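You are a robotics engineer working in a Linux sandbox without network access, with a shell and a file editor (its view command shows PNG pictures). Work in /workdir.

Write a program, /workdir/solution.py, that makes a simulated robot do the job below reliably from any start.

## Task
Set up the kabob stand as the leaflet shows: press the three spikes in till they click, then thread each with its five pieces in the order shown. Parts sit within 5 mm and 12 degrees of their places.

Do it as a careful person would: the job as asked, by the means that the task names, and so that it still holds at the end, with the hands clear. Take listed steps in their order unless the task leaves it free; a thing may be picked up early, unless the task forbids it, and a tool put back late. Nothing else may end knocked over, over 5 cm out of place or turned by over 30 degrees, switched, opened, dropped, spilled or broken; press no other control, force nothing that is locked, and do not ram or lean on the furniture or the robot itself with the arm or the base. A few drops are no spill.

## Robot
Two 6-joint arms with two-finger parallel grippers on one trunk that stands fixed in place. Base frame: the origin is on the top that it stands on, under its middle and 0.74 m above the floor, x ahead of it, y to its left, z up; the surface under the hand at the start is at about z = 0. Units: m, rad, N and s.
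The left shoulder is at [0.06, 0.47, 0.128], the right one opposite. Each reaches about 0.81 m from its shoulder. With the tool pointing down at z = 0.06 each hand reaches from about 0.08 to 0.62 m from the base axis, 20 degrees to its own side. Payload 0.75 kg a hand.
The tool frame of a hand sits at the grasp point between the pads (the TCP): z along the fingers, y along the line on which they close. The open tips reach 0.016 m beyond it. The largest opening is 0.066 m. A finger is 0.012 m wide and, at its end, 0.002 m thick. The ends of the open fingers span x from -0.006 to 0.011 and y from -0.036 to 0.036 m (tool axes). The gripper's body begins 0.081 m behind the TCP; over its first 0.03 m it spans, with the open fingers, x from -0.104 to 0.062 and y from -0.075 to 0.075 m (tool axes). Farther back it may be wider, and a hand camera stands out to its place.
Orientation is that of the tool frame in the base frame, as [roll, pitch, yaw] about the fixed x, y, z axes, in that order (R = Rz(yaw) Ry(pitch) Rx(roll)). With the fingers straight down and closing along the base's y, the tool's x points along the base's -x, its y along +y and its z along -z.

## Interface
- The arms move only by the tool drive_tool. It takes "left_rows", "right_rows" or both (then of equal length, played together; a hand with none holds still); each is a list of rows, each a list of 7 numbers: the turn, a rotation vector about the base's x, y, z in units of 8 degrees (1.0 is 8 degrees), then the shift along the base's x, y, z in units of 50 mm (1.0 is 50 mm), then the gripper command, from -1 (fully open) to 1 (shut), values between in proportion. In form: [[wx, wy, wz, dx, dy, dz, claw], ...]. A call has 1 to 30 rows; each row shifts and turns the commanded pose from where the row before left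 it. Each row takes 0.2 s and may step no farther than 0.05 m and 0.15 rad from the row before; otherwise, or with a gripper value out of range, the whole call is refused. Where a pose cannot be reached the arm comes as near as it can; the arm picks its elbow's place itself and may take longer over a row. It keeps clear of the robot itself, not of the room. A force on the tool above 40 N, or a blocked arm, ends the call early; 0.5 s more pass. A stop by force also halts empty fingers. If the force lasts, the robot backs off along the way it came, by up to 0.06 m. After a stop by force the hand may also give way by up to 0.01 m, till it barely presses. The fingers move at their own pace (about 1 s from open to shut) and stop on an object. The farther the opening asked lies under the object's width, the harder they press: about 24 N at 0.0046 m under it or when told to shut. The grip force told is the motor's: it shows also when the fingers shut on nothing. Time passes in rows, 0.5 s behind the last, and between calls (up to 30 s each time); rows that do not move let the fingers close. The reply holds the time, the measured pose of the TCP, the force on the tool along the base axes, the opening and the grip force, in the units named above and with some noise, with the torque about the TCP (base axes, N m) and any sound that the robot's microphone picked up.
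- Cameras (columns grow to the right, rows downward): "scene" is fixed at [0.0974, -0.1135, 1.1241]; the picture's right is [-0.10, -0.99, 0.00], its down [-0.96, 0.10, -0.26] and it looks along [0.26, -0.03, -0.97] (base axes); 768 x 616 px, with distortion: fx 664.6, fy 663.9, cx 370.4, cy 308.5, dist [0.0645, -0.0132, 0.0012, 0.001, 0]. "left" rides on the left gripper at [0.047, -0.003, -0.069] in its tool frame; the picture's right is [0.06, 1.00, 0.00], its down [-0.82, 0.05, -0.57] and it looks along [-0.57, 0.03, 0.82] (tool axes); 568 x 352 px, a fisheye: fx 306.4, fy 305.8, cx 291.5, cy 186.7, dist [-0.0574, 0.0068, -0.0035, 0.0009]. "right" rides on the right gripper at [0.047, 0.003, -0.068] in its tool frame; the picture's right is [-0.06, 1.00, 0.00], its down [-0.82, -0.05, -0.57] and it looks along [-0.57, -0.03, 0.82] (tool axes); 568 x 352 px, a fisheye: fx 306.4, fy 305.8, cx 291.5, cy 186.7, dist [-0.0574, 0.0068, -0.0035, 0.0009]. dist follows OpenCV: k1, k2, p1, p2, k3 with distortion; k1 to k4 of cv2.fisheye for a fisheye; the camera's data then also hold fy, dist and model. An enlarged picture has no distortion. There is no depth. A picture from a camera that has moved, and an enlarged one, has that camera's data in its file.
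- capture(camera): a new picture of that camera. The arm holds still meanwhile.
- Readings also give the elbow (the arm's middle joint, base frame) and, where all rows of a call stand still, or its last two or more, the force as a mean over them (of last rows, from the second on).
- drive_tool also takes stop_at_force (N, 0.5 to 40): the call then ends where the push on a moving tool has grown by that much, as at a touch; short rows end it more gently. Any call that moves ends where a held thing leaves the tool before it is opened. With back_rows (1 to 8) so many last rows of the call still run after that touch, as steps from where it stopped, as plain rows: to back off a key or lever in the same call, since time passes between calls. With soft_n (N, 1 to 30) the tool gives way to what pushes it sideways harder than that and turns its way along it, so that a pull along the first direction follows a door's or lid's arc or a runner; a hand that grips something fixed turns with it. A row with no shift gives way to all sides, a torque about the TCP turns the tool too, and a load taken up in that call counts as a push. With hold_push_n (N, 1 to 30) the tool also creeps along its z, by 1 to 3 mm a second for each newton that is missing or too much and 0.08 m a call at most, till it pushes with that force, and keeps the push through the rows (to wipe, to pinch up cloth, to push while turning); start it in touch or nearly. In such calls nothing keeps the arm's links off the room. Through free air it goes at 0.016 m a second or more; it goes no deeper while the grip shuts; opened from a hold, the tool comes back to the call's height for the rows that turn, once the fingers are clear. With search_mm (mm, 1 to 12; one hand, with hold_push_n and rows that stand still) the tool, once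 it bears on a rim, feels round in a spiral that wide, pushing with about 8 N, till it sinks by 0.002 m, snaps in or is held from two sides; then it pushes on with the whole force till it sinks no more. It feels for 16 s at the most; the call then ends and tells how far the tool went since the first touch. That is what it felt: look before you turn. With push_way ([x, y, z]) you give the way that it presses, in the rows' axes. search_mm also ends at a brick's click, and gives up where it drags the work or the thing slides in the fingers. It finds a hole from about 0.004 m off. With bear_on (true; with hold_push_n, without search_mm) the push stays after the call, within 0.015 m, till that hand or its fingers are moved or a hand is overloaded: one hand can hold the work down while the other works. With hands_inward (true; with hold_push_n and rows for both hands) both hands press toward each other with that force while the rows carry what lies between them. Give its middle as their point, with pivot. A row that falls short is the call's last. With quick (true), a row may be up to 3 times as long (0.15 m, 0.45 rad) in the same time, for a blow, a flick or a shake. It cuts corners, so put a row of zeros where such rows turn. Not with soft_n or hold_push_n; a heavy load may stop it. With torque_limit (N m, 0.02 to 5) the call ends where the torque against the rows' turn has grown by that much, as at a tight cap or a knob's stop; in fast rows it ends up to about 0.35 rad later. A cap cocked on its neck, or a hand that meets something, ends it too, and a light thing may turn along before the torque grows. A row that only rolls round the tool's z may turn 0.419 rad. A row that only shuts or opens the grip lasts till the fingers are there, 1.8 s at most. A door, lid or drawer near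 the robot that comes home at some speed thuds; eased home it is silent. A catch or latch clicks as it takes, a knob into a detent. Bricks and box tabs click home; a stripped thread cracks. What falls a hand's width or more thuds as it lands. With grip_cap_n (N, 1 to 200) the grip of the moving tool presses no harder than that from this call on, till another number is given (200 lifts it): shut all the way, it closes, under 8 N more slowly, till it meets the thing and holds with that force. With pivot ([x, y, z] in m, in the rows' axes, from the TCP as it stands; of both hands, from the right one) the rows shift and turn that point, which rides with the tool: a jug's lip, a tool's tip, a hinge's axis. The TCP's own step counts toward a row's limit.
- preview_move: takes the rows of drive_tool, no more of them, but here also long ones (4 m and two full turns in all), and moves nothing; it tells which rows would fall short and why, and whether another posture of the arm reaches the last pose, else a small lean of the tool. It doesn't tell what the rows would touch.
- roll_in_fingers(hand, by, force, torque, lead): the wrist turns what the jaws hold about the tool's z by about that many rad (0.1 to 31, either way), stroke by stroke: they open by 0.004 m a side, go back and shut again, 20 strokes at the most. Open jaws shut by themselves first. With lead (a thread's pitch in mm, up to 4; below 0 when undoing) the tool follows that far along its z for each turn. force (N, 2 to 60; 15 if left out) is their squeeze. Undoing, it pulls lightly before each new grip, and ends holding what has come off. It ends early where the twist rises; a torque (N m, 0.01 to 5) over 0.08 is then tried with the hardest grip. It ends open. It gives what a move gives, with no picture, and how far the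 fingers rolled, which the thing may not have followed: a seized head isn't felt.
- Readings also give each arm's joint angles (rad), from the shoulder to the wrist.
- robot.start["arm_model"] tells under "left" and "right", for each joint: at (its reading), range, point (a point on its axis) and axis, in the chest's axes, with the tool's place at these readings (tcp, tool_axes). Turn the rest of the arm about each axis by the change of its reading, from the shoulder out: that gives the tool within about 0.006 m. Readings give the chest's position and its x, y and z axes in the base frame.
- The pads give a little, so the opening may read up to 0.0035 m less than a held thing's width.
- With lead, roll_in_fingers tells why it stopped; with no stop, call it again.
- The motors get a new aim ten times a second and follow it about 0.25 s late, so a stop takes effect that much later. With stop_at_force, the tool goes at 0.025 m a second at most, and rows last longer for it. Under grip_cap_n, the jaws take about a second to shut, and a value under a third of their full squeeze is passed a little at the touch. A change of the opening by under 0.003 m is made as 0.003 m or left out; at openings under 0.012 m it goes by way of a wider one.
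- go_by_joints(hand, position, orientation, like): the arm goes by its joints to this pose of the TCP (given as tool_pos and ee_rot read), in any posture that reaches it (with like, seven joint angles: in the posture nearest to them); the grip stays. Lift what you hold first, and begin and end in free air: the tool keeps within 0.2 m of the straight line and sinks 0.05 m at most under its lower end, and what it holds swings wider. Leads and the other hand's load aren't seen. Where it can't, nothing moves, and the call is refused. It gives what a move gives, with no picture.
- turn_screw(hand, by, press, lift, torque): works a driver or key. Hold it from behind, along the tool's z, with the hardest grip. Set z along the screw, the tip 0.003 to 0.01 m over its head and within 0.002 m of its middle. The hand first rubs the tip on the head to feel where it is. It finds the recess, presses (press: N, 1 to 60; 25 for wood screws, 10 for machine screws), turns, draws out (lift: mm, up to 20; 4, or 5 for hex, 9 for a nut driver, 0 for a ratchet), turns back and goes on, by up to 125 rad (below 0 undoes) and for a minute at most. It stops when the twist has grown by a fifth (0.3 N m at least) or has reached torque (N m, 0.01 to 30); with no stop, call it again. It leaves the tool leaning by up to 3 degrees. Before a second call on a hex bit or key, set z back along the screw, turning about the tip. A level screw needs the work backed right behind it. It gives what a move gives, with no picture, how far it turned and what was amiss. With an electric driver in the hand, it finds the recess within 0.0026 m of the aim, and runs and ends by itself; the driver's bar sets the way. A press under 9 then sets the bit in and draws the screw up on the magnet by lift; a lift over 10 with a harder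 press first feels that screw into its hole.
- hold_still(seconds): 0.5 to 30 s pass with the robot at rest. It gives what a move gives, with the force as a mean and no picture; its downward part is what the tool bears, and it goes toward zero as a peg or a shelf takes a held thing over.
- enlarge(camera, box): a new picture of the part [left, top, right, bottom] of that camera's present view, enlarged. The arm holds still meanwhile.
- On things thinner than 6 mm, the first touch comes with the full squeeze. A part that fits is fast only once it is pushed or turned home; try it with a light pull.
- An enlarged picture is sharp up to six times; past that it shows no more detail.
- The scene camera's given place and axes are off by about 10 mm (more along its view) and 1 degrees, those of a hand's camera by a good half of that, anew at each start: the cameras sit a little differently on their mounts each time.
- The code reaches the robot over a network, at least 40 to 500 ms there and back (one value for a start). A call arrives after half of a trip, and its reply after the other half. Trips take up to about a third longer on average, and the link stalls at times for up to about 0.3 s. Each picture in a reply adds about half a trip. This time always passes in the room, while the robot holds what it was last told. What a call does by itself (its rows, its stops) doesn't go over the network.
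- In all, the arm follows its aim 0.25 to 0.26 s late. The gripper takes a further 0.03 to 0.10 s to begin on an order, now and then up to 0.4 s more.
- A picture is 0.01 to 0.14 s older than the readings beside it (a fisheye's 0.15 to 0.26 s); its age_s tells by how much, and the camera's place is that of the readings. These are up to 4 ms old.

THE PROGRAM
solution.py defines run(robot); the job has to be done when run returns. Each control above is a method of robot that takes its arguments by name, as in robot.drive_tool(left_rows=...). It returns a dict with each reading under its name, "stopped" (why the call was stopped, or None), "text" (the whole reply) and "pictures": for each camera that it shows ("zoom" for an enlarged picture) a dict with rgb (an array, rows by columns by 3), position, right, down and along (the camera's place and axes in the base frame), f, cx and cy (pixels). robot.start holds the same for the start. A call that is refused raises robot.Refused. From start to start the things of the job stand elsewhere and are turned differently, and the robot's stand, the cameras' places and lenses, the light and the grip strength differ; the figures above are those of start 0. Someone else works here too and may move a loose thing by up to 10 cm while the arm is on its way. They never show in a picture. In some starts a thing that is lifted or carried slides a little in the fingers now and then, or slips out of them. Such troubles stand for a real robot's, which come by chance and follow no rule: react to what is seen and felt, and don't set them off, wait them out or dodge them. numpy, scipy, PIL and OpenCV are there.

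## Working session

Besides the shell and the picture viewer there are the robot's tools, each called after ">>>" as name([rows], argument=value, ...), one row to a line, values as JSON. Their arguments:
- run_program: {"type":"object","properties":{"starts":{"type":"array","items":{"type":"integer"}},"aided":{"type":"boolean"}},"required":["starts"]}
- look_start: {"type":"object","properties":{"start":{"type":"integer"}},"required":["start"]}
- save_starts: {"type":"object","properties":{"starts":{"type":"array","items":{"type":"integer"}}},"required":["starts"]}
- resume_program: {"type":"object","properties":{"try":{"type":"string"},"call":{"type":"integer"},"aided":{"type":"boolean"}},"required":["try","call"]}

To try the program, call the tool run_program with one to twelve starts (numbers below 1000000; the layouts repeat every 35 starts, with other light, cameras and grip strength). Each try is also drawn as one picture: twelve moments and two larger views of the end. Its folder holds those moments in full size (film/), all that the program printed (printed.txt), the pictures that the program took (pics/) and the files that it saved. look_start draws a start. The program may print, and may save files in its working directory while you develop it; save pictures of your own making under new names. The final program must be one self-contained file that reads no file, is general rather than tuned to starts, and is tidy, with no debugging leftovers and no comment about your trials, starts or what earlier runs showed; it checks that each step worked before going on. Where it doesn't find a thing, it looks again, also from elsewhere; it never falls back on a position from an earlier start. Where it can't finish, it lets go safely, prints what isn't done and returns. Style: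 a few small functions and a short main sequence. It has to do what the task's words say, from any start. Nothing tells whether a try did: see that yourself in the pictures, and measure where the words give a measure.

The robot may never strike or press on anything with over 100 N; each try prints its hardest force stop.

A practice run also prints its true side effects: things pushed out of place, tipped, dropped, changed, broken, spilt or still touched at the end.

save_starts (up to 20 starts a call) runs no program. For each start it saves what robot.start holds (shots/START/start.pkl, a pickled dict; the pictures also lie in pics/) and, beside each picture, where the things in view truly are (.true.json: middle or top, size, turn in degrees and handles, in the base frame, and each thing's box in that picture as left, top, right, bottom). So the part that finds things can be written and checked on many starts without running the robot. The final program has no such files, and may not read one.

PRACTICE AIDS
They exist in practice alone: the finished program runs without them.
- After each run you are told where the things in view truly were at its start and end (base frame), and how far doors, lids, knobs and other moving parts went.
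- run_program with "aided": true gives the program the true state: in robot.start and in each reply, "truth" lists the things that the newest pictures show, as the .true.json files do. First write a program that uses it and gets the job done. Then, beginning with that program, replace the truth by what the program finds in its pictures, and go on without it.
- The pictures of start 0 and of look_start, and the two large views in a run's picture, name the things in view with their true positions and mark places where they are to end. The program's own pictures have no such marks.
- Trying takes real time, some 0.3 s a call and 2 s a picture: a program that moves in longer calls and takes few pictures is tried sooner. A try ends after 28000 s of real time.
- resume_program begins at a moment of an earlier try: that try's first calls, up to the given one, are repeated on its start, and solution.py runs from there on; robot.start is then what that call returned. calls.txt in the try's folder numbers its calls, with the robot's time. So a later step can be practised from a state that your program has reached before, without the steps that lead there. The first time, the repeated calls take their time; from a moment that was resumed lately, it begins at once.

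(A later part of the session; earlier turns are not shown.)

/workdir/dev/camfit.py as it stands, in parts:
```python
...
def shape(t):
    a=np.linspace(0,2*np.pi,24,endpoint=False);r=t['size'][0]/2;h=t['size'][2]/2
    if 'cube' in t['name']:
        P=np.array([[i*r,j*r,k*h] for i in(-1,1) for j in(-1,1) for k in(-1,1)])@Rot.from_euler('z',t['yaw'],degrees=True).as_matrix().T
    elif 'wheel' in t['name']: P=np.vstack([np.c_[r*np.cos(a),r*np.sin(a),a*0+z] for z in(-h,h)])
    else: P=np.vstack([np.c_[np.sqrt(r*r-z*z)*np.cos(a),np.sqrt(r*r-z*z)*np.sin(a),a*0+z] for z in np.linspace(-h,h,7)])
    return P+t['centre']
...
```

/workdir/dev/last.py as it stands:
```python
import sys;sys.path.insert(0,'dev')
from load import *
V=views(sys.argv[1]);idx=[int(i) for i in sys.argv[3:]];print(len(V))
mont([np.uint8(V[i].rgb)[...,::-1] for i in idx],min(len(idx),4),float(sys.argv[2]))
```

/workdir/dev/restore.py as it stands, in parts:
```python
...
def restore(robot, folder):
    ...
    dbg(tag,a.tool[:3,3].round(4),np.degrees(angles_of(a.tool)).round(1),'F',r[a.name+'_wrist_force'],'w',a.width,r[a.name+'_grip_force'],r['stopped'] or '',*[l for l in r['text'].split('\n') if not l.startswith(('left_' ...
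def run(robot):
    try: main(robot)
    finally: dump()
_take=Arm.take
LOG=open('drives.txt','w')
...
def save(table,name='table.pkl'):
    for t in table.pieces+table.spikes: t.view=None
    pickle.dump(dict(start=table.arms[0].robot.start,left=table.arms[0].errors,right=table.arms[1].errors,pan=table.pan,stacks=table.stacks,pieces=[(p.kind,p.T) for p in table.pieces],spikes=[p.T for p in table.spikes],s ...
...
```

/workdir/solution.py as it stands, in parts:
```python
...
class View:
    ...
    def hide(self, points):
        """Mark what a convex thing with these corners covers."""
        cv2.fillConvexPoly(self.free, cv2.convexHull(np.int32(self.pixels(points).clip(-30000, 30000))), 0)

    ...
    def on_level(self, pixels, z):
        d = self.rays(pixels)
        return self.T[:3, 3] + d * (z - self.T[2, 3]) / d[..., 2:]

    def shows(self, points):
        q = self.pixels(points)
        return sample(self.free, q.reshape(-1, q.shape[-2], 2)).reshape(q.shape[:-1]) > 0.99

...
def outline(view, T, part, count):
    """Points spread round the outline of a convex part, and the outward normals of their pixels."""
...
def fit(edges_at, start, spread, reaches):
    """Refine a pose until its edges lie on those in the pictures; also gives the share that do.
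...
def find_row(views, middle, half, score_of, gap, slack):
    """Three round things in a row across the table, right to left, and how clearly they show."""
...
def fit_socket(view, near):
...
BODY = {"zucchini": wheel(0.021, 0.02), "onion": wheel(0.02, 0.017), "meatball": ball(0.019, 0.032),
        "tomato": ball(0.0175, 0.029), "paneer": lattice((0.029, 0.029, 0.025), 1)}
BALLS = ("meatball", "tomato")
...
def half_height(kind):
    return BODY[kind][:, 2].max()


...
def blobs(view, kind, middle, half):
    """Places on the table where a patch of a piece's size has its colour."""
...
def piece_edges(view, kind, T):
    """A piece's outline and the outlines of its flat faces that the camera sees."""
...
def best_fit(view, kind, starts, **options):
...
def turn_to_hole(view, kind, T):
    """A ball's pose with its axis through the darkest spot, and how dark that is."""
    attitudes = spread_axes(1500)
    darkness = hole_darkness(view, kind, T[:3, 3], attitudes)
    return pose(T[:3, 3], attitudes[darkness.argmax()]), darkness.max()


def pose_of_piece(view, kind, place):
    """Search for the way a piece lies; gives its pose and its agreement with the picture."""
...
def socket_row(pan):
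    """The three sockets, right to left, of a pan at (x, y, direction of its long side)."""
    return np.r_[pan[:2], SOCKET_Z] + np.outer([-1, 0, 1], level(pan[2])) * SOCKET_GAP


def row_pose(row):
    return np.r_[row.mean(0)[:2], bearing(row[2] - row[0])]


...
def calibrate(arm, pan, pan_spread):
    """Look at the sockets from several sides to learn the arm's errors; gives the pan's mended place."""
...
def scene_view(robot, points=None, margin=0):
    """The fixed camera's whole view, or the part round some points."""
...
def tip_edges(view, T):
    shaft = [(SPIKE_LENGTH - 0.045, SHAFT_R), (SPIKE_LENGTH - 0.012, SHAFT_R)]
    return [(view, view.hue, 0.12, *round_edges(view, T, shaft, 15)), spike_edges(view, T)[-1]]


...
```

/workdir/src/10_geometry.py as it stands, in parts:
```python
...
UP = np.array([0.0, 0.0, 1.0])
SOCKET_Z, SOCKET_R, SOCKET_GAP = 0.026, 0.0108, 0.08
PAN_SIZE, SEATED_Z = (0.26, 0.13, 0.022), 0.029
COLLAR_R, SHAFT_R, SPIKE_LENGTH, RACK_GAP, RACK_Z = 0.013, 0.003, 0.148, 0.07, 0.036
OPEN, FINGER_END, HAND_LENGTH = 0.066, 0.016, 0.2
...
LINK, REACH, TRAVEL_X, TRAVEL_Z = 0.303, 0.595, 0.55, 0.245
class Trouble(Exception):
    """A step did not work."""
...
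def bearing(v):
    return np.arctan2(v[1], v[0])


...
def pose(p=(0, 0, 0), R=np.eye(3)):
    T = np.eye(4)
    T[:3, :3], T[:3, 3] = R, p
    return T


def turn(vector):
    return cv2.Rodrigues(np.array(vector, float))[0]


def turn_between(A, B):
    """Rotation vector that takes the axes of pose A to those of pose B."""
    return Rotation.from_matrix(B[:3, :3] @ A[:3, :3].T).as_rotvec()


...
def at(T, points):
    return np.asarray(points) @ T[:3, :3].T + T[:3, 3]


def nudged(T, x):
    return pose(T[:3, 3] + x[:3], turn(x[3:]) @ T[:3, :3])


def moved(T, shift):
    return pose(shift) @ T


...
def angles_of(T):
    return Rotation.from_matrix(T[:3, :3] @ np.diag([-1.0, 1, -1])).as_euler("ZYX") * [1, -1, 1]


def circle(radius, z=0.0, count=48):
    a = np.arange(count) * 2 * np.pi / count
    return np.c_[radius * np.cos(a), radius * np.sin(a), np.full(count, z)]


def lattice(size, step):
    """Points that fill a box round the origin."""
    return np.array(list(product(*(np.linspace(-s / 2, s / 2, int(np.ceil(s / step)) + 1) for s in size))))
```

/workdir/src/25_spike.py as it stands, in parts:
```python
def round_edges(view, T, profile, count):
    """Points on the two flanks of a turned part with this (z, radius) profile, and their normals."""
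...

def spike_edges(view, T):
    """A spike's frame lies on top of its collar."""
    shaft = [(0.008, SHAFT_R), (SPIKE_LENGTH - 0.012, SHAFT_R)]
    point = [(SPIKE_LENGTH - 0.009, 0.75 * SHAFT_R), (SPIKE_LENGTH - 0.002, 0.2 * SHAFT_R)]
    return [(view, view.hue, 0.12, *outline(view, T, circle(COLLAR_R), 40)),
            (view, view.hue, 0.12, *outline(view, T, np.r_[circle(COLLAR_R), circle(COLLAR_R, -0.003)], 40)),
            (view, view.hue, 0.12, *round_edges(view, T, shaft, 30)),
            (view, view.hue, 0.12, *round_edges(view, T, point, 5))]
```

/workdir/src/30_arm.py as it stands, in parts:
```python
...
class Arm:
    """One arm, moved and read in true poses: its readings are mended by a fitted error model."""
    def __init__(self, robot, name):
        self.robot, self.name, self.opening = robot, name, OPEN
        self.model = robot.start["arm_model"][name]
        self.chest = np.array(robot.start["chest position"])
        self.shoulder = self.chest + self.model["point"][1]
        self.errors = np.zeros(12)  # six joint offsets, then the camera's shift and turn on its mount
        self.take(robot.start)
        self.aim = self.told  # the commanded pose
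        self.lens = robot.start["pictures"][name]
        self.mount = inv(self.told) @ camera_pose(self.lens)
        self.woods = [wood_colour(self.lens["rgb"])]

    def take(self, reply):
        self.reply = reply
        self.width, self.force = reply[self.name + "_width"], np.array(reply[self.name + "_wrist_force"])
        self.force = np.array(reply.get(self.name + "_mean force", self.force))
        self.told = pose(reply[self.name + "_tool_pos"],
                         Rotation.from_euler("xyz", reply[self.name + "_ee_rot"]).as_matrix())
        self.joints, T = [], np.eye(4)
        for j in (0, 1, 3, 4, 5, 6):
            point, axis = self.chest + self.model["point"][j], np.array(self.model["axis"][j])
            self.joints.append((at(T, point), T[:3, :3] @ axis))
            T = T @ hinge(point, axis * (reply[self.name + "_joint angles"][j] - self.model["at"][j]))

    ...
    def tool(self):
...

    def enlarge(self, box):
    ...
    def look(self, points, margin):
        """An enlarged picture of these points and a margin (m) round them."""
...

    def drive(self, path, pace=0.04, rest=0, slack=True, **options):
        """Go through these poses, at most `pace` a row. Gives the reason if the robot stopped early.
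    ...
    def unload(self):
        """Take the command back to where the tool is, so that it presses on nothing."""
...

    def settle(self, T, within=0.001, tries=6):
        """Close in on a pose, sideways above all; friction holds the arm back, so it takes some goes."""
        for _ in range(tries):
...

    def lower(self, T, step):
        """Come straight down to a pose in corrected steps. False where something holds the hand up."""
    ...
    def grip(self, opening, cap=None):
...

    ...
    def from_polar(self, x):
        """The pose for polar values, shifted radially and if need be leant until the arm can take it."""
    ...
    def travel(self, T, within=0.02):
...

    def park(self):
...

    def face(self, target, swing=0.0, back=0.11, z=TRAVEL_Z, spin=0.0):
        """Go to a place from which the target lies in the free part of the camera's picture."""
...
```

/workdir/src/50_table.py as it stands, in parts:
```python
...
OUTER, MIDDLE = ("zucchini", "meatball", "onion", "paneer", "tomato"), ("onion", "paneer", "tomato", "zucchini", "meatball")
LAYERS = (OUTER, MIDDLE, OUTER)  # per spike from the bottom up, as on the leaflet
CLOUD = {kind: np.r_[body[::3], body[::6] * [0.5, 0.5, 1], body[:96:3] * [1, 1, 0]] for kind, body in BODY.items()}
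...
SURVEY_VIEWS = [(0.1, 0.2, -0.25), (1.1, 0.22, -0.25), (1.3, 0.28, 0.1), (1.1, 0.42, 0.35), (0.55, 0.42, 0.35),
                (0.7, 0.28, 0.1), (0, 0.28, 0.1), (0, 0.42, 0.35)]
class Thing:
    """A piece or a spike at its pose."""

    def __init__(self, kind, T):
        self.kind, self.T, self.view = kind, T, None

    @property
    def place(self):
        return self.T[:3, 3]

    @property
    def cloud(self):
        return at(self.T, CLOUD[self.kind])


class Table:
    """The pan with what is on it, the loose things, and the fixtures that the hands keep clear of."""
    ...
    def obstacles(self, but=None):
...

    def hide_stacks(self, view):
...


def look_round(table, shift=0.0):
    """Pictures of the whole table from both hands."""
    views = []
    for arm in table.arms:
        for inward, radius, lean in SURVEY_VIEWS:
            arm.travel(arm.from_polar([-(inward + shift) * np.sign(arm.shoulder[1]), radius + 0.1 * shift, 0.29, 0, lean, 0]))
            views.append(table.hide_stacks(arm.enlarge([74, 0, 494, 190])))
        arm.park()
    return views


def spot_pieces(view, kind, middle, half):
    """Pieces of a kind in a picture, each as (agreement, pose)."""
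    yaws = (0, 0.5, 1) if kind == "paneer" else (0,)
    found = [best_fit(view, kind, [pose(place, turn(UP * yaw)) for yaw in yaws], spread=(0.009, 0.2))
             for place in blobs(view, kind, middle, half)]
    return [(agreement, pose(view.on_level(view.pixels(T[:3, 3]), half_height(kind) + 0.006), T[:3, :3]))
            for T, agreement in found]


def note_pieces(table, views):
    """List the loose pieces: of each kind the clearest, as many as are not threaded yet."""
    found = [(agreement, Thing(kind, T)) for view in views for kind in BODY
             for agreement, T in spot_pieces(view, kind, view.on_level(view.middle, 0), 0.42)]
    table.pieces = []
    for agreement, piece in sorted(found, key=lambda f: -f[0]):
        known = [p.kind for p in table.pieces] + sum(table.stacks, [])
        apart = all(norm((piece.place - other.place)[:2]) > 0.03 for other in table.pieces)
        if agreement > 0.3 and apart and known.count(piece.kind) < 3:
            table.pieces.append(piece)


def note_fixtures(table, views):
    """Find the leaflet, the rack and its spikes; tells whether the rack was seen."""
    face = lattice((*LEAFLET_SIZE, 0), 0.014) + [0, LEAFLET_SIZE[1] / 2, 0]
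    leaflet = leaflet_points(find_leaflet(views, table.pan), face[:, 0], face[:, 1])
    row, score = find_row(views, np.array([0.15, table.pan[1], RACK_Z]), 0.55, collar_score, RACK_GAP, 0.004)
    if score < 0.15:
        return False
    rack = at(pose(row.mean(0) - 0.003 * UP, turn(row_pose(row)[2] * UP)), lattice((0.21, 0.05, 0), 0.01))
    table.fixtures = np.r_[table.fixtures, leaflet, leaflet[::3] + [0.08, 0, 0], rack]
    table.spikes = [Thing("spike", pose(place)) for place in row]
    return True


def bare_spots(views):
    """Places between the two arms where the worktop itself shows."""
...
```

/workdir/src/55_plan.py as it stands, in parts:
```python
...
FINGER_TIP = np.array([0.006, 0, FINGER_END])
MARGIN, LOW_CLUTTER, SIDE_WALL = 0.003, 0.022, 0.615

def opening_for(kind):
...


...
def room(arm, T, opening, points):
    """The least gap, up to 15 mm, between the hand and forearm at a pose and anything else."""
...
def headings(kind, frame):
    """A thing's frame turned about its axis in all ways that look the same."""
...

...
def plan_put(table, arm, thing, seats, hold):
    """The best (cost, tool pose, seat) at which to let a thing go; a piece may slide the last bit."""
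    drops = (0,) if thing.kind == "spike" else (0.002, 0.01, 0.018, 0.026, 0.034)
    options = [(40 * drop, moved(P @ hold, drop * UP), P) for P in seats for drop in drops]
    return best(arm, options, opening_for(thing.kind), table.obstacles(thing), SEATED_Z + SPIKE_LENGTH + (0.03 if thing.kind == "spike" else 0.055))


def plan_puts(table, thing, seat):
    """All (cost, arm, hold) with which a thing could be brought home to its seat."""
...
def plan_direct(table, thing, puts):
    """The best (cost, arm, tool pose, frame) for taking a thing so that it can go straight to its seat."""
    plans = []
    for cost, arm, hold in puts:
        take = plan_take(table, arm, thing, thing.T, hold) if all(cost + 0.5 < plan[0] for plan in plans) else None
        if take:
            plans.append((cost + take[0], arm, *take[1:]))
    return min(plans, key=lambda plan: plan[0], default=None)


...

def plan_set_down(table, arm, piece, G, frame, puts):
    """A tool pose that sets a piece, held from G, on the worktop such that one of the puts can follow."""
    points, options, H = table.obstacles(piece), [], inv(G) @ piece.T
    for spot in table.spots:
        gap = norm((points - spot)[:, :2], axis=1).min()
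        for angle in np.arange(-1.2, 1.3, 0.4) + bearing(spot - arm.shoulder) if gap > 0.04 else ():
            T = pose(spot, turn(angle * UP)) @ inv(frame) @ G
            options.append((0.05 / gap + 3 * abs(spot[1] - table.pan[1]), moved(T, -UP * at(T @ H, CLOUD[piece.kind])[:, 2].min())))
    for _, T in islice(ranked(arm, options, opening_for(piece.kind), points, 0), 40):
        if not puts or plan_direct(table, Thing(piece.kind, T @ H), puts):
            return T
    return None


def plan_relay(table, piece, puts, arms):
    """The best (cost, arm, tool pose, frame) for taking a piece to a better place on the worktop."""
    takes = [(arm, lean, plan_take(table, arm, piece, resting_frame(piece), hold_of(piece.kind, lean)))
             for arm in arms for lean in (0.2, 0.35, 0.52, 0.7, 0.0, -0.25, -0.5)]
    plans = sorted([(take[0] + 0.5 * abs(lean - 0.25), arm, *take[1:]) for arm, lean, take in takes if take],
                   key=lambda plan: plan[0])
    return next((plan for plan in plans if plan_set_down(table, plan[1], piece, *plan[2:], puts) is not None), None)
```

>>> resume_program(try="023_start0", call=263)

```text
start 0: the program ran to its end; ended at 566 s after 191 calls; force stops 0; side effects: stand paneer is still touched; picture: runs/025_start0/film.png
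truly, at the start (base frame, m): iron drip pan middle [0.347, -0.149, 0.013], turned -97.0 degrees; zucchini wheel middle [0.488, -0.413, 0.014], turned -97.0 degrees; beef meatball middle [0.32, 0.169, 0.028], turned -10.0 degrees; red onion wheel middle [0.525, -0.223, 0.009], turned 171.0 degrees; paneer cube middle [0.345, 0.253, 0.025], turned 145.0 degrees; yellow tomato middle [0.159, -0.189, 0.015], turned 128.0 degrees; red onion wheel middle [0.39, -0.485, 0.013], turned -88.0 degrees; paneer cube middle [0.4, 0.292, 0.013], turned 75.0 degrees; yellow tomato middle [0.583, -0.567, 0.015], turned 136.0 degrees; zucchini wheel middle [0.506, -0.328, 0.01], turned -60.0 degrees; beef meatball middle [0.42, 0.145, 0.028], turned -88.0 degrees; zucchini wheel middle [0.175, -0.271, 0.01], turned 61.0 degrees; beef meatball middle [0.48, 0.013, 0.018], turned -67.0 degrees; red onion wheel middle [0.14, -0.35, 0.009], turned -71.0 degrees; paneer cube middle [0.354, 0.043, 0.025], turned 138.0 degrees; yellow tomato middle [0.489, -0.532, 0.019], turned 109.0 degrees
truly, at the end (base frame, m): iron drip pan middle [0.347, -0.149, 0.013], turned -97.0 degrees; zucchini wheel middle [0.488, -0.413, 0.014], turned -97.0 degrees; beef meatball middle [0.316, 0.169, 0.028], turned -10.0 degrees; red onion wheel middle [0.525, -0.223, 0.009], turned 171.0 degrees; paneer cube middle [0.341, 0.253, 0.025], turned 144.0 degrees; yellow tomato middle [0.159, -0.189, 0.015], turned 128.0 degrees; red onion wheel middle [0.39, -0.485, 0.013], turned -88.0 degrees; paneer cube middle [0.4, 0.292, 0.013], turned 75.0 degrees; yellow tomato middle [0.583, -0.567, 0.015], turned 136.0 degrees; zucchini wheel middle [0.357, -0.07, 0.039], turned -116.0 degrees; beef meatball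 middle [0.416, 0.145, 0.028], turned -88.0 degrees; zucchini wheel middle [0.337, -0.228, 0.039], turned 20.0 degrees; beef meatball middle [0.337, -0.228, 0.065], turned -101.0 degrees; red onion wheel middle [0.347, -0.149, 0.038], turned 86.0 degrees; paneer cube middle [0.35, 0.039, 0.063], turned 138.0 degrees; yellow tomato middle [0.489, -0.532, 0.019], turned 109.0 degrees
0407
  tip [-1.9  2.   2.6] 0.97 drop 0.01
  over [ 0.3341 -0.2344  0.2035] [52.  34.7  1.1] F [-0.2, -0.1, 0.4] w 0.0407 3.9 
   err [  0.6  -0.2 -28.7]
  in hand [-0.3  0.3 -0.2] [ 0.1 -1.6  0.2] 0.97 0.0407
[]
  inspect onion [ 0.139 -0.351  0.001] [ 0.04 -0.02  1.  ] 1.0 1
onion right [-160.2897   29.7938   -0.    ]
  pregrasp [ 0.3 -0.   6.3] 1.0
  at [ 0.1 -0.3  0.1] [0.  0.1 0.2]
  grip 0.0392 5.6
  in hand [-1.   0.9 -0.4] [ 0.8 -0.2  0.1] 0.95 0.0389
  in hand [-3.1 -0.5  2.1] [-0.3  0.2  0.1] 1.0 0.0389
  in hand [-0.4 -0.3 -0.2] [-0.   0.   0.2] 1.0 0.0389
  tip [-0.7  1.6  0.9] 0.97 drop 0.018
  over [ 0.3423 -0.1519  0.2027] [-6.5 29.9 -0.1] F [-0.8, -0.9, 1.4] w 0.0389 5.1 
   err [  0.8  -0.5 -27.2]
  in hand [-0.1 -0.   0.2] [ 0.1 -0.1  0. ] 0.98 0.0389
[]
  inspect zucchini [ 0.508 -0.331  0.008] [0.01 0.02 1.  ] 0.95 1
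zucchini right [47.2225 34.3775  0.    ]
  pregrasp [-1.1  0.5  2.4] 1.0
  at [ 0.8 -0.1  0.2] [ 0.3 -0.1 -0.1]
  grip 0.0377 5.2
  in hand [-0.6 -1.6 -1.1] [ 0.4 -0.4 -0.4] 0.99 0.0377
  in hand [-0.3  1.7  1.1] [-0.  -0.2  0.2] 1.0 0.0377
  in hand [ 0.1  0.1 -0.2] [ 0.   0.  -0.2] 0.98 0.0377
  tip [-0.9  2.6  0.9] 1.0 drop 0.018
  over [ 0.3531 -0.072   0.2029] [-7.2 33.6  0.3] F [-0.3, -0.7, 0.5] w 0.0377 4.4 
   err [ -0.5  -0.5 -27. ]
  in hand [-0.1 -0.1  0. ] [-0.2 -0.1 -0. ] 1.0 0.0377
['497.9 r [351.1 -68.3 154. ] lead [-1.1  1.8  3.2] [ 0.4  0.1 -0.1] [0.51 1.07 1.65] 0.0548 [1.152, 0.347, 0.0, 1.45, -0.581, 1.203, 1.424]  heard: thud\n']
  inspect meatball [0.479 0.005 0.02 ] [0. 0. 1.] 0.93 0.73
meatball right [80.     29.7938  0.    ]
  pregrasp [ 0.5  1.7 -2.3] 0.94
  at [0.1 0.2 0. ] [-0.1 -0.2  0.1]
  grip 0.0318 4.7
  in hand [-2.  -2.3  1.7] [-0.7  0.3  0.3] 0.72 0.0314
  in hand [ 0.6  0.3 -0.3] [-0.3 -0.7  0.1] 0.67 0.0314
  in hand [-0.2  0.5 -0.2] [ 0.2 -1.6  0.4] 0.72 0.0314
  tip [-1.6  2.   2.3] 0.98 drop 0.01
  over [ 0.3337 -0.2342  0.2036] [54.  27.8 -1.6] F [0.2, -0.1, 0.8] w 0.0314 3.9 
   err [  0.1   0.  -27. ]
  in hand [-0.1 -0.1 -0.2] [-0.2 -0.4  0.6] 0.78 0.0314
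['497.9 r [351.1 -68.3 154. ] lead [-1.1  1.8  3.2] [ 0.4  0.1 -0.1] [0.51 1.07 1.65] 0.0548 [1.152, 0.347, 0.0, 1.45, -0.581, 1.203, 1.424]  heard: thud\n']
  inspect paneer [0.352 0.04  0.025] [-0.02 -0.    1.  ] 0.98 1
paneer right [47.9341 29.7938  0.    ]
  pregrasp [ 0.6  0.9 -1.3] 1.0
  at [0.1 1.4 1.7] [ 0.1 -0.   0. ]
  grip 0.0281 4.4
  in hand [-1.  -1.2 -0.9] [ 1.  -2.5  0.8] 0.0 0.0278
the paneer is not in the hand
```

```bash
cd /workdir && python3 dev/last.py 025_start0 .5 -15 -14 -12 -10 -9 -7 -5 -1; grep -n -B2 -A3 -m1 "0.0377\|0.0318" runs/025_start0/drives.txt | cut -c1-110
```

```text
36
84-470.7 r [ 507.2 -331.8   21.6] lead [-0.4 -2.1  0.1] [-0.5 -0.1 -0.3] [-0.3  0.4  2.6] 0.0559 [0.15, 0.333,
85-471.5 r [ 507.5 -332.9   19.8] lead [-1.2 -1.9 -0. ] [-0.8  0.  -0.2] [-1.1 -0.5  3. ] 0.0559 [0.148, 0.339
86:475.1 r [ 508.2 -335.3   19.6] lead [-1.9  0.5  0.2] [-0.3  0.  -0.4] [0.65 0.17 4.73] 0.0377 [0.143, 0.339
87-476.9 r [ 501.9 -336.    63.2] lead [ 4.4  1.2 16.6] [ 0.  -2.3 -0.3] [ 0.6 -0.7 -3.4] 0.0377 [0.145, 0.239
88-479.1 r [ 508.8 -336.1  272.5] lead [-2.5  1.3 14.3] [-0.1 -1.9 -0.5] [-1.5 -0.1 -2.4] 0.0377 [0.14, 0.066,
89-484.5 r [ 352.7 -102.5  278.6] lead [-1.4 -0.3  6.7] [ 1.  -0.2 -0.5] [-1.7 -4.5 -3.4] 0.0377 [1.141, 0.225
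```

View /tmp/m.png

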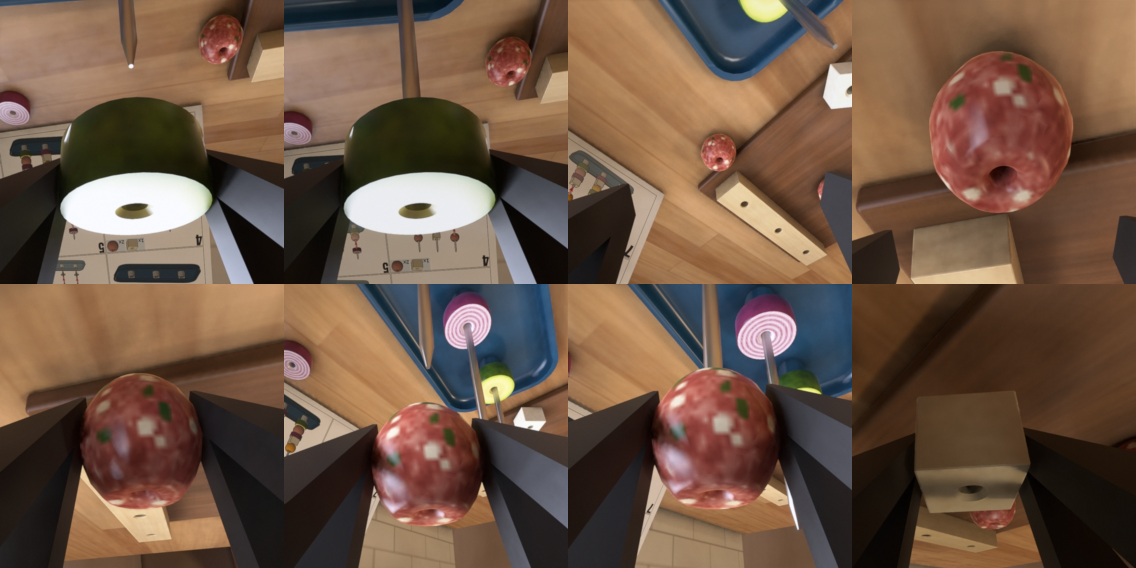

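```bash
cd /workdir && python3 - <<'E'
p='/workdir/src/50_table.py';s=open(p).read()
s=s.replace('''    """A piece or a spike at its pose."""

    def __init__(self, kind, T):
        self.kind, self.T, self.view = kind, T, None
''','''    """A piece or a spike at its pose, with how clearly it was seen."""

    def __init__(self, kind, T, score=1.0):
        self.kind, self.T, self.score = kind, T, score
        self.seen_by, self.view, self.axis_known = None, None, True
''')
a=s.index('def look_round');b=s.index('def spot_pieces')
s=s[:a]+'''def look_round(arms, shift=0.0):
    """Pictures of the whole table from both hands."""
    views = []
    for arm in arms:
        turn_to(arms, arm).grip(OPEN)
        for inward, radius, lean in SURVEY_VIEWS:
            way = -(inward + shift) * np.sign(arm.shoulder[1])
            arm.travel(arm.from_polar([way, radius + 0.1 * shift, 0.29, 0, lean, 0]))
            views.append(arm.enlarge([74, 0, 494, 190]))
    return views


'''+s[b:]
a=s.index('def note_pieces');b=s.index('def note_fixtures')
s=s[:a]+'''def note_pieces(table, views, half=0.42):
    """Update the loose pieces: of each kind the clearest, as many as are not threaded yet."""
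    found = [Thing(kind, T, agreement) for view in map(table.hide_stacks, views) for kind in BODY
             for agreement, T in spot_pieces(view, kind, half) if agreement > 0.3]
    for piece in table.pieces:
        piece.score *= 0.3 if any(view.shows(piece.cloud).all() for view in views) else 1
    found, table.pieces = found + table.pieces, []
    for piece in sorted(found, key=lambda p: -p.score):
        known = [p.kind for p in table.pieces] + sum(table.stacks, [])
        if known.count(piece.kind) < 3 and all(norm((piece.place - p.place)[:2]) > 0.03 for p in table.pieces):
            table.pieces.append(piece)


'''+s[b:]
s=s.replace('def spot_pieces(view, kind, middle, half):','def spot_pieces(view, kind, half):').replace('for place in blobs(view, kind, middle, half)]','for place in blobs(view, kind, view.on_level(np.array(view.free.shape[::-1]) / 2, 0), half)]')
open(p,'w').write(s)

p='/workdir/src/30_arm.py';s=open(p).read()
s=s.replace('self.robot, self.name, self.opening = robot, name, OPEN','self.robot, self.name, self.opening, self.clicked = robot, name, OPEN, False')
s=s.replace('''        self.reply = reply
''','''        self.reply = reply
        self.clicked |= any(sound in reply["text"].partition("heard")[2] for sound in ("snap", "click"))
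''')
s+='''

def turn_to(arms, arm):
    """Clear the way for one arm."""
    for other in arms:
        if other is not arm:
            other.park()
    return arm


'''
open(p,'w').write(s)

p='/workdir/src/55_plan.py';s=open(p).read()
s=s.replace('(0.002, 0.01, 0.018, 0.026, 0.034)','(0.002, 0.01, 0.018, 0.028, 0.04)')
s=s.replace('def plan_relay(table, piece, puts, arms):','def plan_relay(table, piece, puts):').replace('for arm in arms for lean in (0.2','for arm in table.arms for lean in (0.2')
s=s.replace('MARGIN, LOW_CLUTTER','Plan = namedtuple("Plan", "cost arm tool frame direct")\nMARGIN, LOW_CLUTTER')
s=s.replace('''    """The best (cost, arm, tool pose, frame) for taking a thing so''','''    """The best plan for taking a thing so''').replace('''    """The best (cost, arm, tool pose, frame) for taking a piece to''','''    """The best plan for taking a piece to''')
s=s.replace('all(cost + 0.5 < plan[0] for plan in plans)','all(cost + 0.5 < plan.cost for plan in plans)').replace('plans.append((cost + take[0], arm, *take[1:]))','plans.append(Plan(cost + take[0], arm, *take[1:], True))').replace('key=lambda plan: plan[0]','key=lambda plan: plan.cost')
s=s.replace('sorted([(take[0] + 0.5 * abs(lean - 0.25), arm, *take[1:]) for','sorted([Plan(take[0] + 0.5 * abs(lean - 0.25), arm, *take[1:], False) for')
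s=s.replace('plan_set_down(table, plan[1], piece, *plan[2:], puts)','plan_set_down(table, piece, plan, puts)')
s=s.replace('''def plan_set_down(table, arm, piece, G, frame, puts):
    """A tool pose that sets a piece, held from G, on the worktop such that one of the puts can follow."""
    points, options, H = table.obstacles(piece), [], inv(G) @ piece.T
''','''def plan_set_down(table, piece, plan, puts):
    """A tool pose that sets a piece, taken by this plan, on the worktop such that one of the puts can follow."""
    arm, points, options, H = plan.arm, table.obstacles(piece), [], inv(plan.tool) @ piece.T
''').replace('@ inv(frame) @ G','@ inv(plan.frame) @ plan.tool').replace('if not puts or plan_direct','if not piece.axis_known or plan_direct')
s+='''

def plan_piece(table, piece, puts):
    return piece.axis_known and plan_direct(table, piece, puts) or plan_relay(table, piece, puts)


def plan_spike(table, index):
    """(plan, spike, socket): straight to the socket if an arm reaches both, else to a free one on the way."""
    sockets = socket_row(table.pan)
    standing = [[spike for spike in table.spikes if norm((spike.place - socket)[:2]) < 0.02] for socket in sockets]
    for goal in sorted(range(3), key=lambda k: abs(k - index)):
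        if goal == index or not table.stacks[goal] and not standing[goal]:
            puts = plan_puts(table, table.spikes[0], table.seat(goal, -1))
            plans = [(plan_direct(table, spike, puts), spike, goal) for spike in standing[goal] or table.spikes]
            if any(plan for plan, _, _ in plans):
                return min((p for p in plans if p[0]), key=lambda p: p[0].cost - 5 * (p[1] in sum(standing, [])))
    raise Trouble("no arm can bring a spike to the pan")
'''
open(p,'w').write(s)
p='/workdir/src/10_geometry.py';s=open(p).read()
s='from collections import namedtuple\n'+s;open(p,'w').write(s)

p='/workdir/src/25_spike.py';s=open(p).read()
a=s.index('def spike_edges')
s=s[:a]+'''def tip_edges(view, T, start=SPIKE_LENGTH - 0.045):
    """A spike's frame lies on top of its collar."""
    shaft = [(start, SHAFT_R), (SPIKE_LENGTH - 0.012, SHAFT_R)]
    point = [(SPIKE_LENGTH - 0.009, 0.75 * SHAFT_R), (SPIKE_LENGTH - 0.002, 0.2 * SHAFT_R)]
    return [(view, view.hue, 0.12, *round_edges(view, T, *part)) for part in ((shaft, 30), (point, 6))]


def spike_edges(view, T):
    collars = circle(COLLAR_R), np.r_[circle(COLLAR_R), circle(COLLAR_R, -0.003)]
    return [(view, view.hue, 0.12, *outline(view, T, collar, 40)) for collar in collars] + tip_edges(view, T, 0.008)


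def fit_spike(view, T, search=0.005):
    starts = [moved(T, view.T[:3, :3] @ shift) for shift in lattice((2 * search, 2 * search, 0), 0.005)]
    return max((fit(lambda T: spike_edges(view, T), start, [0.005] * 3 + [0.04] * 3, (0.003, 0.002, 0.001))
                for start in starts), key=lambda found: found[1])


def fit_tip(views, T):
    """How far a standing spike's tip lies from where it was expected, and the agreement."""
    found, agreement = max((fit(lambda T: sum((tip_edges(view, T) for view in views), []), moved(T, shift),
                                [0.005, 0.005, 0.003] + [0.002] * 3, (0.003, 0.002, 0.001))
                            for shift in lattice((0.016, 0.016, 0), 0.004)), key=lambda found: found[1])
    return at(found, SPIKE_LENGTH * UP) - at(T, SPIKE_LENGTH * UP), agreement


'''
open(p,'w').write(s)
E
cat > src/60_steps.py <<'E'


# ---------------------------------------------------------------- looking closely

def righted(T, slack):
    """The same lie with the axis pointing up, and just upright if it is within the slack (rad) of that."""
    T = T @ pose(R=turn([np.pi * (T[2, 2] < 0), 0, 0]))
    return pose(T[:3, 3], turn(bearing(T[:3, 0]) * UP)) if T[2, 2] > np.cos(slack) else T


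def refit(arm, view, kind, T):
    """The pose, near the expected one, of a thing at the fingers. Shade hides colours there, so edges alone count."""
    if kind == "spike":
        return fit_spike(view, T)
    found = []
    for x, z, pitch in sorted(product((0, -0.008, 0.008), (0, -0.008, 0.008), (0, -0.4, 0.4)), key=np.count_nonzero):
        start = nudged(T, np.r_[arm.tool[:3, :3] @ [x, 0, z], arm.tool[:3, 1] * pitch])
        found.append(fit(lambda T: piece_edges(view, kind, T), start, np.repeat((0.006, 0.15), 3), (0.006, 0.004, 0.002, 0.001)))
        if found[0][1] > (0.6 if kind == "meatball" else 0.8):
            break
    return max(found, key=lambda f: f[1] - 0.1 * norm(turn_between(T, f[0])))


def inspect_piece(table, arm, piece):
    """Look at a piece from nearby; gives it anew, with just where and how it lies."""
    turn_to(table.arms, arm).opening = OPEN
    kind, near, seen = piece.kind, piece.place, None
    for swing, back in ((0, 0.11), (0.4, 0.22), (-0.4, 0.22)):
        arm.face(near, swing, back)
        note_pieces(table, [arm.look(near, 0.14)], 0.2)
        piece = min((p for p in table.pieces if p.kind == kind), key=lambda p: norm(p.place - near) - 0.05 * p.score)
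        if norm(piece.place - near) > 0.15:
            continue
        view = table.hide_stacks(arm.look(piece.place, 0.055))
        T, agreement = pose_of_piece(view, kind, piece.place)
        turned, darkness = turn_to_hole(view, kind, T) if kind in BALLS else (T, 1)
        dbg('  inspect', arm.name, kind, T[:3, 3].round(3), turned[:3, 2].round(2), round(agreement, 2), round(darkness, 2))
        if agreement > 0.6:
            seen, near, piece.axis_known = piece, T[:3, 3], darkness > 0.25
            piece.T = righted(turned if piece.axis_known else T, 0.25 if kind in BALLS else 0.12)
            piece.score, piece.seen_by, piece.view = 4.0, arm, view
            view.hide(piece.cloud)
            if piece.axis_known:
                break
    if seen not in table.pieces:
        raise Trouble(f"a {kind} is not where it was seen")
    seen.score = 1.0
    return seen


def inspect_spike(table, arm, spike):
    turn_to(table.arms, arm).opening = OPEN
    for swing in (0, 0.3, -0.3):
        arm.face(spike.place, swing, 0.22)
        T, agreement = fit_spike(arm.look([spike.place, spike.place + 0.1 * UP], 0.04), spike.T, 0.02)
        dbg('  inspect spike', arm.name, (T[:3, 3] - spike.place).round(4), T[:3, 2].round(3), round(agreement, 2))
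        if agreement > 0.6:
            spike.T, spike.seen_by = righted(T, 0.15), arm
            return
    raise Trouble("a spike is not where it was seen")


def holds(arm, kind):
    """Whether the fingers are shut as far apart as that kind of thing is wide."""
    sizes = 2 * (BODY[kind].max(0) if kind in BODY else np.array([SHAFT_R]))
    return arm.opening == 0 and 0.5 * sizes.min() < arm.width < sizes.max() + 0.003


def see_in_hand(arm, kind, H, also=()):
    """Measure where a thing sits in the hand; also gives the picture, which takes in some other points."""
    view = arm.look([*at(arm.tool @ H, CLOUD[kind][:60:3]), *also], 0.022)
    T, agreement = refit(arm, view, kind, arm.tool @ H)
    x = inv(arm.tool) @ T
    dbg('  in hand', ((x - H)[:3, 3] * 1000).round(1), np.degrees(turn_between(H, x)).round(1), round(agreement, 2), arm.width)
    if agreement < 0.35 or not holds(arm, kind):
        raise Trouble(f"the {kind} has left its place in the hand")
    view.hide(at(T, CLOUD[kind]))
    return inv(arm.tool) @ T, view


def is_seated(table, arm, index, kind):
    """Whether a piece of this kind is seen to lie on top of a spike's stack."""
    seat = table.seat(index, len(table.stacks[index]) - 1)
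    for swing in (0, 0.3, -0.3):
        arm.face(seat[:3, 3], swing, 0.2)
        view = arm.look(seat[:3, 3], 0.04)
        T, agreement = best_fit(view, kind, [moved(seat, d) for d in np.r_[np.eye(3), -np.eye(3)] * 0.003], spread=(0.004, 0.1))
        dbg('  seated', ((T - seat)[:3, 3] * 1000).round(1), np.degrees(turn_between(seat, T)).round(1), round(agreement, 2))
        if agreement > 0.55 and norm((T - seat)[:3, 3]) < 0.01:
            return True
    return False


# ---------------------------------------------------------------- handling

FOOD_GRIP, FULL_GRIP, PRESS_LIMIT = 3.5, 200.0, 32.0


def come_over(arm, kind, T, height):
    """Come from above to a height over a pose; a spike's length is passed on the way."""
    arm.travel(moved(T, UP * (SPIKE_LENGTH + 0.01 if kind == "spike" else 0.06)), 0.005)
    if not arm.lower(moved(T, UP * height), 0.04):
        raise Trouble(f"the {arm.name} hand's way down is blocked")


def lift(arm, top):
    """Draw the hand straight up to a height, gently at first."""
    T, step = arm.tool, 0.015
    for _ in range(12):
        if arm.tool[2, 3] > top - 0.015:
            return
        arm.drive([moved(T, UP * (min(arm.tool[2, 3] + step, top) - T[2, 3]))], 0.02)
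        step = min(2 * step, 0.05)


def take(table, thing, plan):
    """Grip a thing and lift it; gives its pose in the hand."""
    arm, kind, spike = plan.arm, thing.kind, thing.kind == "spike"
    arm.opening = opening_for(kind)
    come_over(arm, kind, plan.tool, 0.025 if spike else 0.04)
    T, agreement = refit(arm, arm.look(thing.cloud[::5], 0.02), kind, thing.T)
    shift = T[:3, 3] - thing.place
    dbg('  pregrasp', (shift * 1000).round(1), round(agreement, 2))
    if agreement < 0.5 or norm(shift) > 0.015:
        raise Trouble(f"the {kind} has moved")
    G, thing.T = moved(plan.tool, shift), moved(plan.frame if plan.direct else thing.T, shift)
    arm.settle(moved(G, UP * (arm.tool - G)[2, 3]), 0.0015)
    if not arm.lower(G, 0.013) and arm.tool[2, 3] > G[2, 3] + 0.004:
        table.fixtures = np.r_[table.fixtures, at(arm.tool, FINGER_TIP + np.outer([-1, 1], [0, arm.opening / 2 + 0.002, 0]))]
        raise Trouble(f"the fingers met something beside the {kind}")
    arm.grip(0, FULL_GRIP if spike else FOOD_GRIP)
    dbg('  grip', ((arm.tool - G)[:3, 3] * 1000).round(1), arm.width, arm.reply[arm.name + '_grip_force'])
    if not holds(arm, kind):
        raise Trouble(f"the fingers did not close on the {kind}")
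    H = inv(arm.tool) @ thing.T
    H[1, 3] = 0
    lift(arm, G[2, 3] + 0.065)
    return see_in_hand(arm, kind, H)[0]


def let_go(arm, kind):
    """Open the hand and draw it clear."""
    arm.grip(opening_for(kind))
    lift(arm, TRAVEL_Z - 0.02)


def set_down(arm, kind, T):
    come_over(arm, kind, T, 0.03)
    arm.lower(T, 0.01)
    let_go(arm, kind)


def stand_spike(table, arm, spike, H, index):
    """Stand the held spike in a socket."""
    put = plan_put(table, arm, spike, headings("spike", table.seat(index, -1)), inv(H))
    if not put:
        raise Trouble("the spike cannot be brought to its socket")
    seat, rim = put[2], (SOCKET_Z - SEATED_Z) * UP
    come_over(arm, "spike", put[1], 0.03)
    for _ in range(3):
        H, view = see_in_hand(arm, "spike", H, [seat[:3, 3], seat[:3, 3] + 0.12 * UP])
        view.free[3:-3, 3:-3] = 1
        socket, share = max((fit_socket(view, seat[:3, 3] + rim + d) for d in lattice((0.01, 0.01, 0), 0.005)), key=lambda f: f[1])
        dbg('  socket', ((socket - socket_row(table.pan)[index]) * 1000).round(1), round(share, 2))
        if share < 0.6:
            raise Trouble("the socket is not where it was")
        seat = pose(socket - rim, seat[:3, :3])
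        arm.settle(moved(seat @ inv(H), 0.024 * UP), 0.0007)
        if arm.lower(moved(seat @ inv(H), 0.005 * UP), 0.008):
            return
        lift(arm, (seat @ inv(H))[2, 3] + 0.04)
    raise Trouble("the spike does not enter its socket")


def press_home(arm):
    """Press the held spike down until it clicks, giving way to what pushes the hand sideways."""
    R = arm.tool[:3, :3]
    for _ in range(25):
        if arm.clicked or arm.force[2] > PRESS_LIMIT:
            break
        if arm.drive([pose(arm.tool[:3, 3] + arm.force * [2e-4, 2e-4, 0] - 0.004 * UP, R)], 0.005, rest=1):
            break
    dbg('  pressed', arm.clicked, arm.force, arm.tool[:3, 3].round(4))
    arm.unload()
    if not arm.clicked:
        raise Trouble("the spike did not click")


def aim_at_tip(arm, kind, H, over, spike):
    """Measure the spike's tip, from two places, and the held piece; gives the tip's offset and the piece's pose in the hand."""
    tip, views = at(spike, SPIKE_LENGTH * UP), []
    arm.travel(max((over @ inv(H) @ pose([0, aside, 0]) for aside in (-0.035, 0.035)), key=arm.leeway), 0.006)
    for _ in range(2):
        H, view = see_in_hand(arm, kind, H, [tip - 0.045 * UP])
        views.append(view)
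        arm.settle(over @ inv(H), 0.002)
    shift, agreement = fit_tip(views, spike)
    dbg('  tip', (shift * 1000).round(1), round(agreement, 2))
    if agreement < 0.6:
        raise Trouble("the spike is not where it was")
    return shift, H


def thread(table, arm, piece, H, index):
    """Bring the held piece down over a spike and let it go there."""
    kind, spike = piece.kind, table.seat(index, -1)
    seats = headings(kind, table.seat(index, len(table.stacks[index]) - 1))
    for _ in range(3):
        put = plan_put(table, arm, piece, seats, inv(H))
        if not put:
            raise Trouble(f"the {kind} cannot be brought to its spike")
        bottom = put[1] @ H
        over = pose(at(spike, (SPIKE_LENGTH + half_height(kind) + 0.033) * UP), bottom[:3, :3])
        shift, H = aim_at_tip(arm, kind, H, over, spike)
        over, bottom = moved(over, shift) @ inv(H), moved(bottom, shift) @ inv(H)
        dbg('  thread', arm.name, np.degrees(angles_of(over)).round(), 'drop', round((bottom @ H - put[2])[2, 3] - shift[2], 3))
        arm.settle(over, 0.0008)
        arm.lower(moved(over, -0.024 * UP), 0.013)
        if arm.lower(moved(over, -0.055 * UP), 0.008):
            before, H = H, see_in_hand(arm, kind, H)[0]
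            if norm((H - before)[:3, 3]) < 0.004 and norm(turn_between(before, H)) < 0.25:
                lowest = next(z for z in np.arange(0, 0.2, 0.005)
                              if z > 0.06 or room(arm, moved(bottom, z * UP), opening_for(kind), table.obstacles(piece) + shift) > 0.002)
                arm.lower(moved(bottom, lowest * UP), 0.025)
                return let_go(arm, kind)
        lift(arm, over[2, 3])
    raise Trouble(f"the {kind} does not go onto its spike")
E
cat > src/70_job.py <<'E'


# ---------------------------------------------------------------- the job

def give_back(arm, kind, plan):
    """After a mishap: return what the hand still holds to where it was taken, and draw clear."""
    if holds(arm, kind):
        lift(arm, TRAVEL_Z)
        set_down(arm, kind, plan.tool)
    else:
        let_go(arm, kind)


def add_spike(table, index):
    while not table.stacks[index]:
        plan, spike, goal = plan_spike(table, index)
        if spike.seen_by is not plan.arm:
            inspect_spike(table, plan.arm, spike)
            continue
        arm = turn_to(table.arms, plan.arm)
        dbg('SPIKE', index, goal, arm.name, np.degrees(angles_of(plan.tool)).round())
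        try:
            H, arm.clicked = take(table, spike, plan), False
            stand_spike(table, arm, spike, H, goal)
            if goal == index:
                press_home(arm)
        except Trouble:
            give_back(arm, "spike", plan)
            raise
        spike.T, spike.seen_by = table.seat(goal, -1), None
        if arm.clicked:
            table.spikes.remove(spike)
            table.stacks[goal].append("spike")
        let_go(arm, "spike")


def choose_piece(table, index, kind, puts):
    """A closely seen piece for a spike, and the plan to take it. Pieces go to the spikes in their order across the table."""
    rank = sum(kind not in stack for stack in table.stacks[:index])
    places = sorted((p.place for p in table.pieces if p.kind == kind), key=lambda place: place[1])
    for k in sorted(range(len(places)), key=lambda k: abs(k - rank)):
        piece = min((p for p in table.pieces if p.kind == kind), key=lambda p: norm(p.place - places[k]))
        for _ in range(4):
            plan = plan_piece(table, piece, puts)
            arm = plan.arm if plan else piece.seen_by or min(table.arms, key=lambda a: norm(a.shoulder - piece.place))
            if piece.seen_by is arm:
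                break
            piece = inspect_piece(table, arm, piece)
        if plan and piece.seen_by is plan.arm:
            return piece, plan
    raise Trouble(f"no {kind} is seen that can be taken")


def add_piece(table, index):
    layer = len(table.stacks[index]) - 1
    kind = LAYERS[index][layer]
    puts = plan_puts(table, Thing(kind, pose()), table.seat(index, layer))
    for _ in range(4):
        piece, plan = choose_piece(table, index, kind, puts)
        arm = turn_to(table.arms, plan.arm)
        dbg('PIECE', layer, index, kind, arm.name, np.degrees(angles_of(plan.tool)).round(), 'direct' if plan.direct else 'relay')
        spot = None if plan.direct else plan_set_down(table, piece, plan, puts)
        try:
            H = take(table, piece, plan)
            if plan.direct:
                thread(table, arm, piece, H, index)
            else:
                set_down(arm, kind, spot)
                piece.T, piece.seen_by, piece.view = spot @ H, None, None
                continue
        except Trouble as trouble:
            print(trouble)
            give_back(arm, kind, plan)
        if not is_seated(table, arm, index, kind):
            break
        table.pieces.remove(piece)
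        return table.stacks[index].append(kind)
    raise Trouble(f"the {kind} is not on its spike")


def persist(table, step, index):
    """Do a step; after each failure look over the whole table again, from other places."""
    for shift in (0.0, 0.2, -0.1, 0.3, 0.1):
        try:
            return step(table, index)
        except Trouble as trouble:
            print(f"{trouble}; looking again")
            table.pieces = []
            note_pieces(table, look_round(table.arms, shift))
    step(table, index)


def find_pan(robot, arms, attempt):
    """Find the pan and calibrate both arms on its sockets."""
    turn_to(arms, None)
    views = look_round(arms, 0.1 * attempt) if attempt % 2 else [scene_view(robot)]
    row, _ = find_row(views, np.array([0.4, 0, SOCKET_Z]), 0.45, socket_score, SOCKET_GAP, 0.004)
    pan, spread = row_pose(row), [0.015, 0.015, 0.03]
    for arm in sorted(arms, key=lambda arm: abs(arm.shoulder[1] - pan[1])):
        pan, spread = calibrate(turn_to(arms, arm), pan, spread), [0.001, 0.001, 0.003]
    return pan


def explore(robot, arms):
    """Learn where everything is."""
    for attempt in range(4):
        try:
            table = Table(arms, find_pan(robot, arms, attempt))
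            views = look_round(arms, 0.1 * attempt)
            note_fixtures(table, views)
            note_pieces(table, views)
            table.spots = bare_spots(views)
            return table
        except Trouble as trouble:
            print(f"{trouble}; looking again")
    raise Trouble("the pan and the spikes were not found")


def build(table):
    rack = np.mean([spike.place for spike in table.spikes], 0)
    for index in np.argsort(-norm(socket_row(table.pan) - rack, axis=1)):
        persist(table, add_spike, index)
    for _, index in product(OUTER, range(3)):
        persist(table, add_piece, index)
E
python3 - <<'E'
p='/workdir/src/50_table.py';s=open(p).read()
s=s.replace('"""Find the leaflet, the rack and its spikes; tells whether the rack was seen."""','"""Find the leaflet, the rack and its spikes."""').replace('''        return False
    rack =''','''        raise Trouble("the rack with the spikes is not seen")
    rack =''').replace('''for place in row]
    return True
''','''for place in row]
''')
open(p,'w').write(s)
E
cat > src/90_main.py <<'E'


def run(robot):
    arms, table = (Arm(robot, "left"), Arm(robot, "right")), None
    try:
        table = explore(robot, arms)
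        build(table)
        print("done: three spikes clicked in, five pieces seen seated on each")
    except (Trouble, robot.Refused) as trouble:
        print(f"stopped: {trouble}")
        for name, layers, stack in zip(("right", "middle", "left"), LAYERS, table.stacks if table else [[]] * 3):
            print(f"not done at the {name} socket:", ", ".join(("spike", *layers)[len(stack):]) or "nothing")
    for arm in arms:
        try:
            arm.park()
        except (Trouble, robot.Refused) as trouble:
            print(f"the {arm.name} arm is not parked: {trouble}")
E
cat > dev/full.py <<'E'
_run=run
import traceback,sys,time
_explore=explore
TABLE=[None]
def explore(robot,arms):
    TABLE[0]=_explore(robot,arms);return TABLE[0]
OUT=open('log.txt','w')
def dbg(*a): print(*a,file=OUT,flush=True)
_print=print
def print(*a,**k):
    _print(*a,**k)
    if 'file' not in k: _print('>>',*a,file=OUT,flush=True)
def main(robot):
    np.set_printoptions(suppress=True,linewidth=200,precision=4)
    try: _run(robot)
    finally:
        if TABLE[0]: save(TABLE[0])
E
cat > mk.sh <<'E'
#!/bin/bash
# full program with logging
cd /workdir; python3 - <<'P'
s=open('dev/restore.py').read()
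a=s.index('def run(robot):');b=s.index('_take=Arm.take')
open('/tmp/dev_all.py','w').write(s[:a]+s[b:]+open('dev/full.py').read()+s[a:b])
P
./build.sh src/90_main.py /tmp/dev_all.py "$@"
E
chmod +x mk.sh; ./mk.sh; python3 -m pyflakes solution.py 2>&1 | head
```

```text
python3.13: No module named pyflakes
```

```bash
cd /workdir && python3 - <<'E'
p='/workdir/src/70_job.py';s=open(p).read()
a=s.index('def add_spike');b=s.index('def choose_piece')
s=s[:a]+'''def add_spike(table, index):
    for _ in range(8):
        if table.stacks[index]:
            return
        plan, spike, goal = plan_spike(table, index)
        if spike.seen_by is not plan.arm:
            inspect_spike(table, plan.arm, spike)
            continue
        arm = turn_to(table.arms, plan.arm)
        dbg('SPIKE', index, goal, arm.name, np.degrees(angles_of(plan.tool)).round())
        try:
            H, arm.clicked = take(table, spike, plan), False
            stand_spike(table, arm, spike, H, goal)
            if goal == index:
                press_home(arm)
        except Trouble:
            give_back(arm, "spike", plan)
            raise
        spike.T, spike.seen_by = table.seat(goal, -1), None
        if arm.clicked:
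            table.spikes.remove(spike)
            table.stacks[goal].append("spike")
        let_go(arm, "spike")
    raise Trouble("a spike does not get to its socket")


'''+s[b:]
open(p,'w').write(s)
E
./mk.sh && cat > dev/undef.py <<'E'
import ast,builtins,sys
t=ast.parse(open('/workdir/solution.py').read())
defs=set(dir(builtins));used={}
for n in ast.walk(t):
    if isinstance(n,(ast.FunctionDef,ast.ClassDef)): defs.add(n.name)
    elif isinstance(n,ast.arg): defs.add(n.arg)
    elif isinstance(n,ast.alias): defs.add((n.asname or n.name).split('.')[0])
    elif isinstance(n,ast.ExceptHandler) and n.name: defs.add(n.name)
    elif isinstance(n,ast.Name):
        if isinstance(n.ctx,ast.Store): defs.add(n.id)
        else: used.setdefault(n.id,n.lineno)
print('undefined',{k:v for k,v in used.items() if k not in defs})
top=[n.name for n in t.body if isinstance(n,(ast.FunctionDef,ast.ClassDef))]+[x.id for n in t.body if isinstance(n,ast.Assign) for g in n.targets for x in ast.walk(g) if isinstance(x,ast.Name)]
print('unused',[n for n in top if n not in used])
E
python3 dev/undef.py
```

```text
undefined {}
unused ['st', 'restore_table']
```

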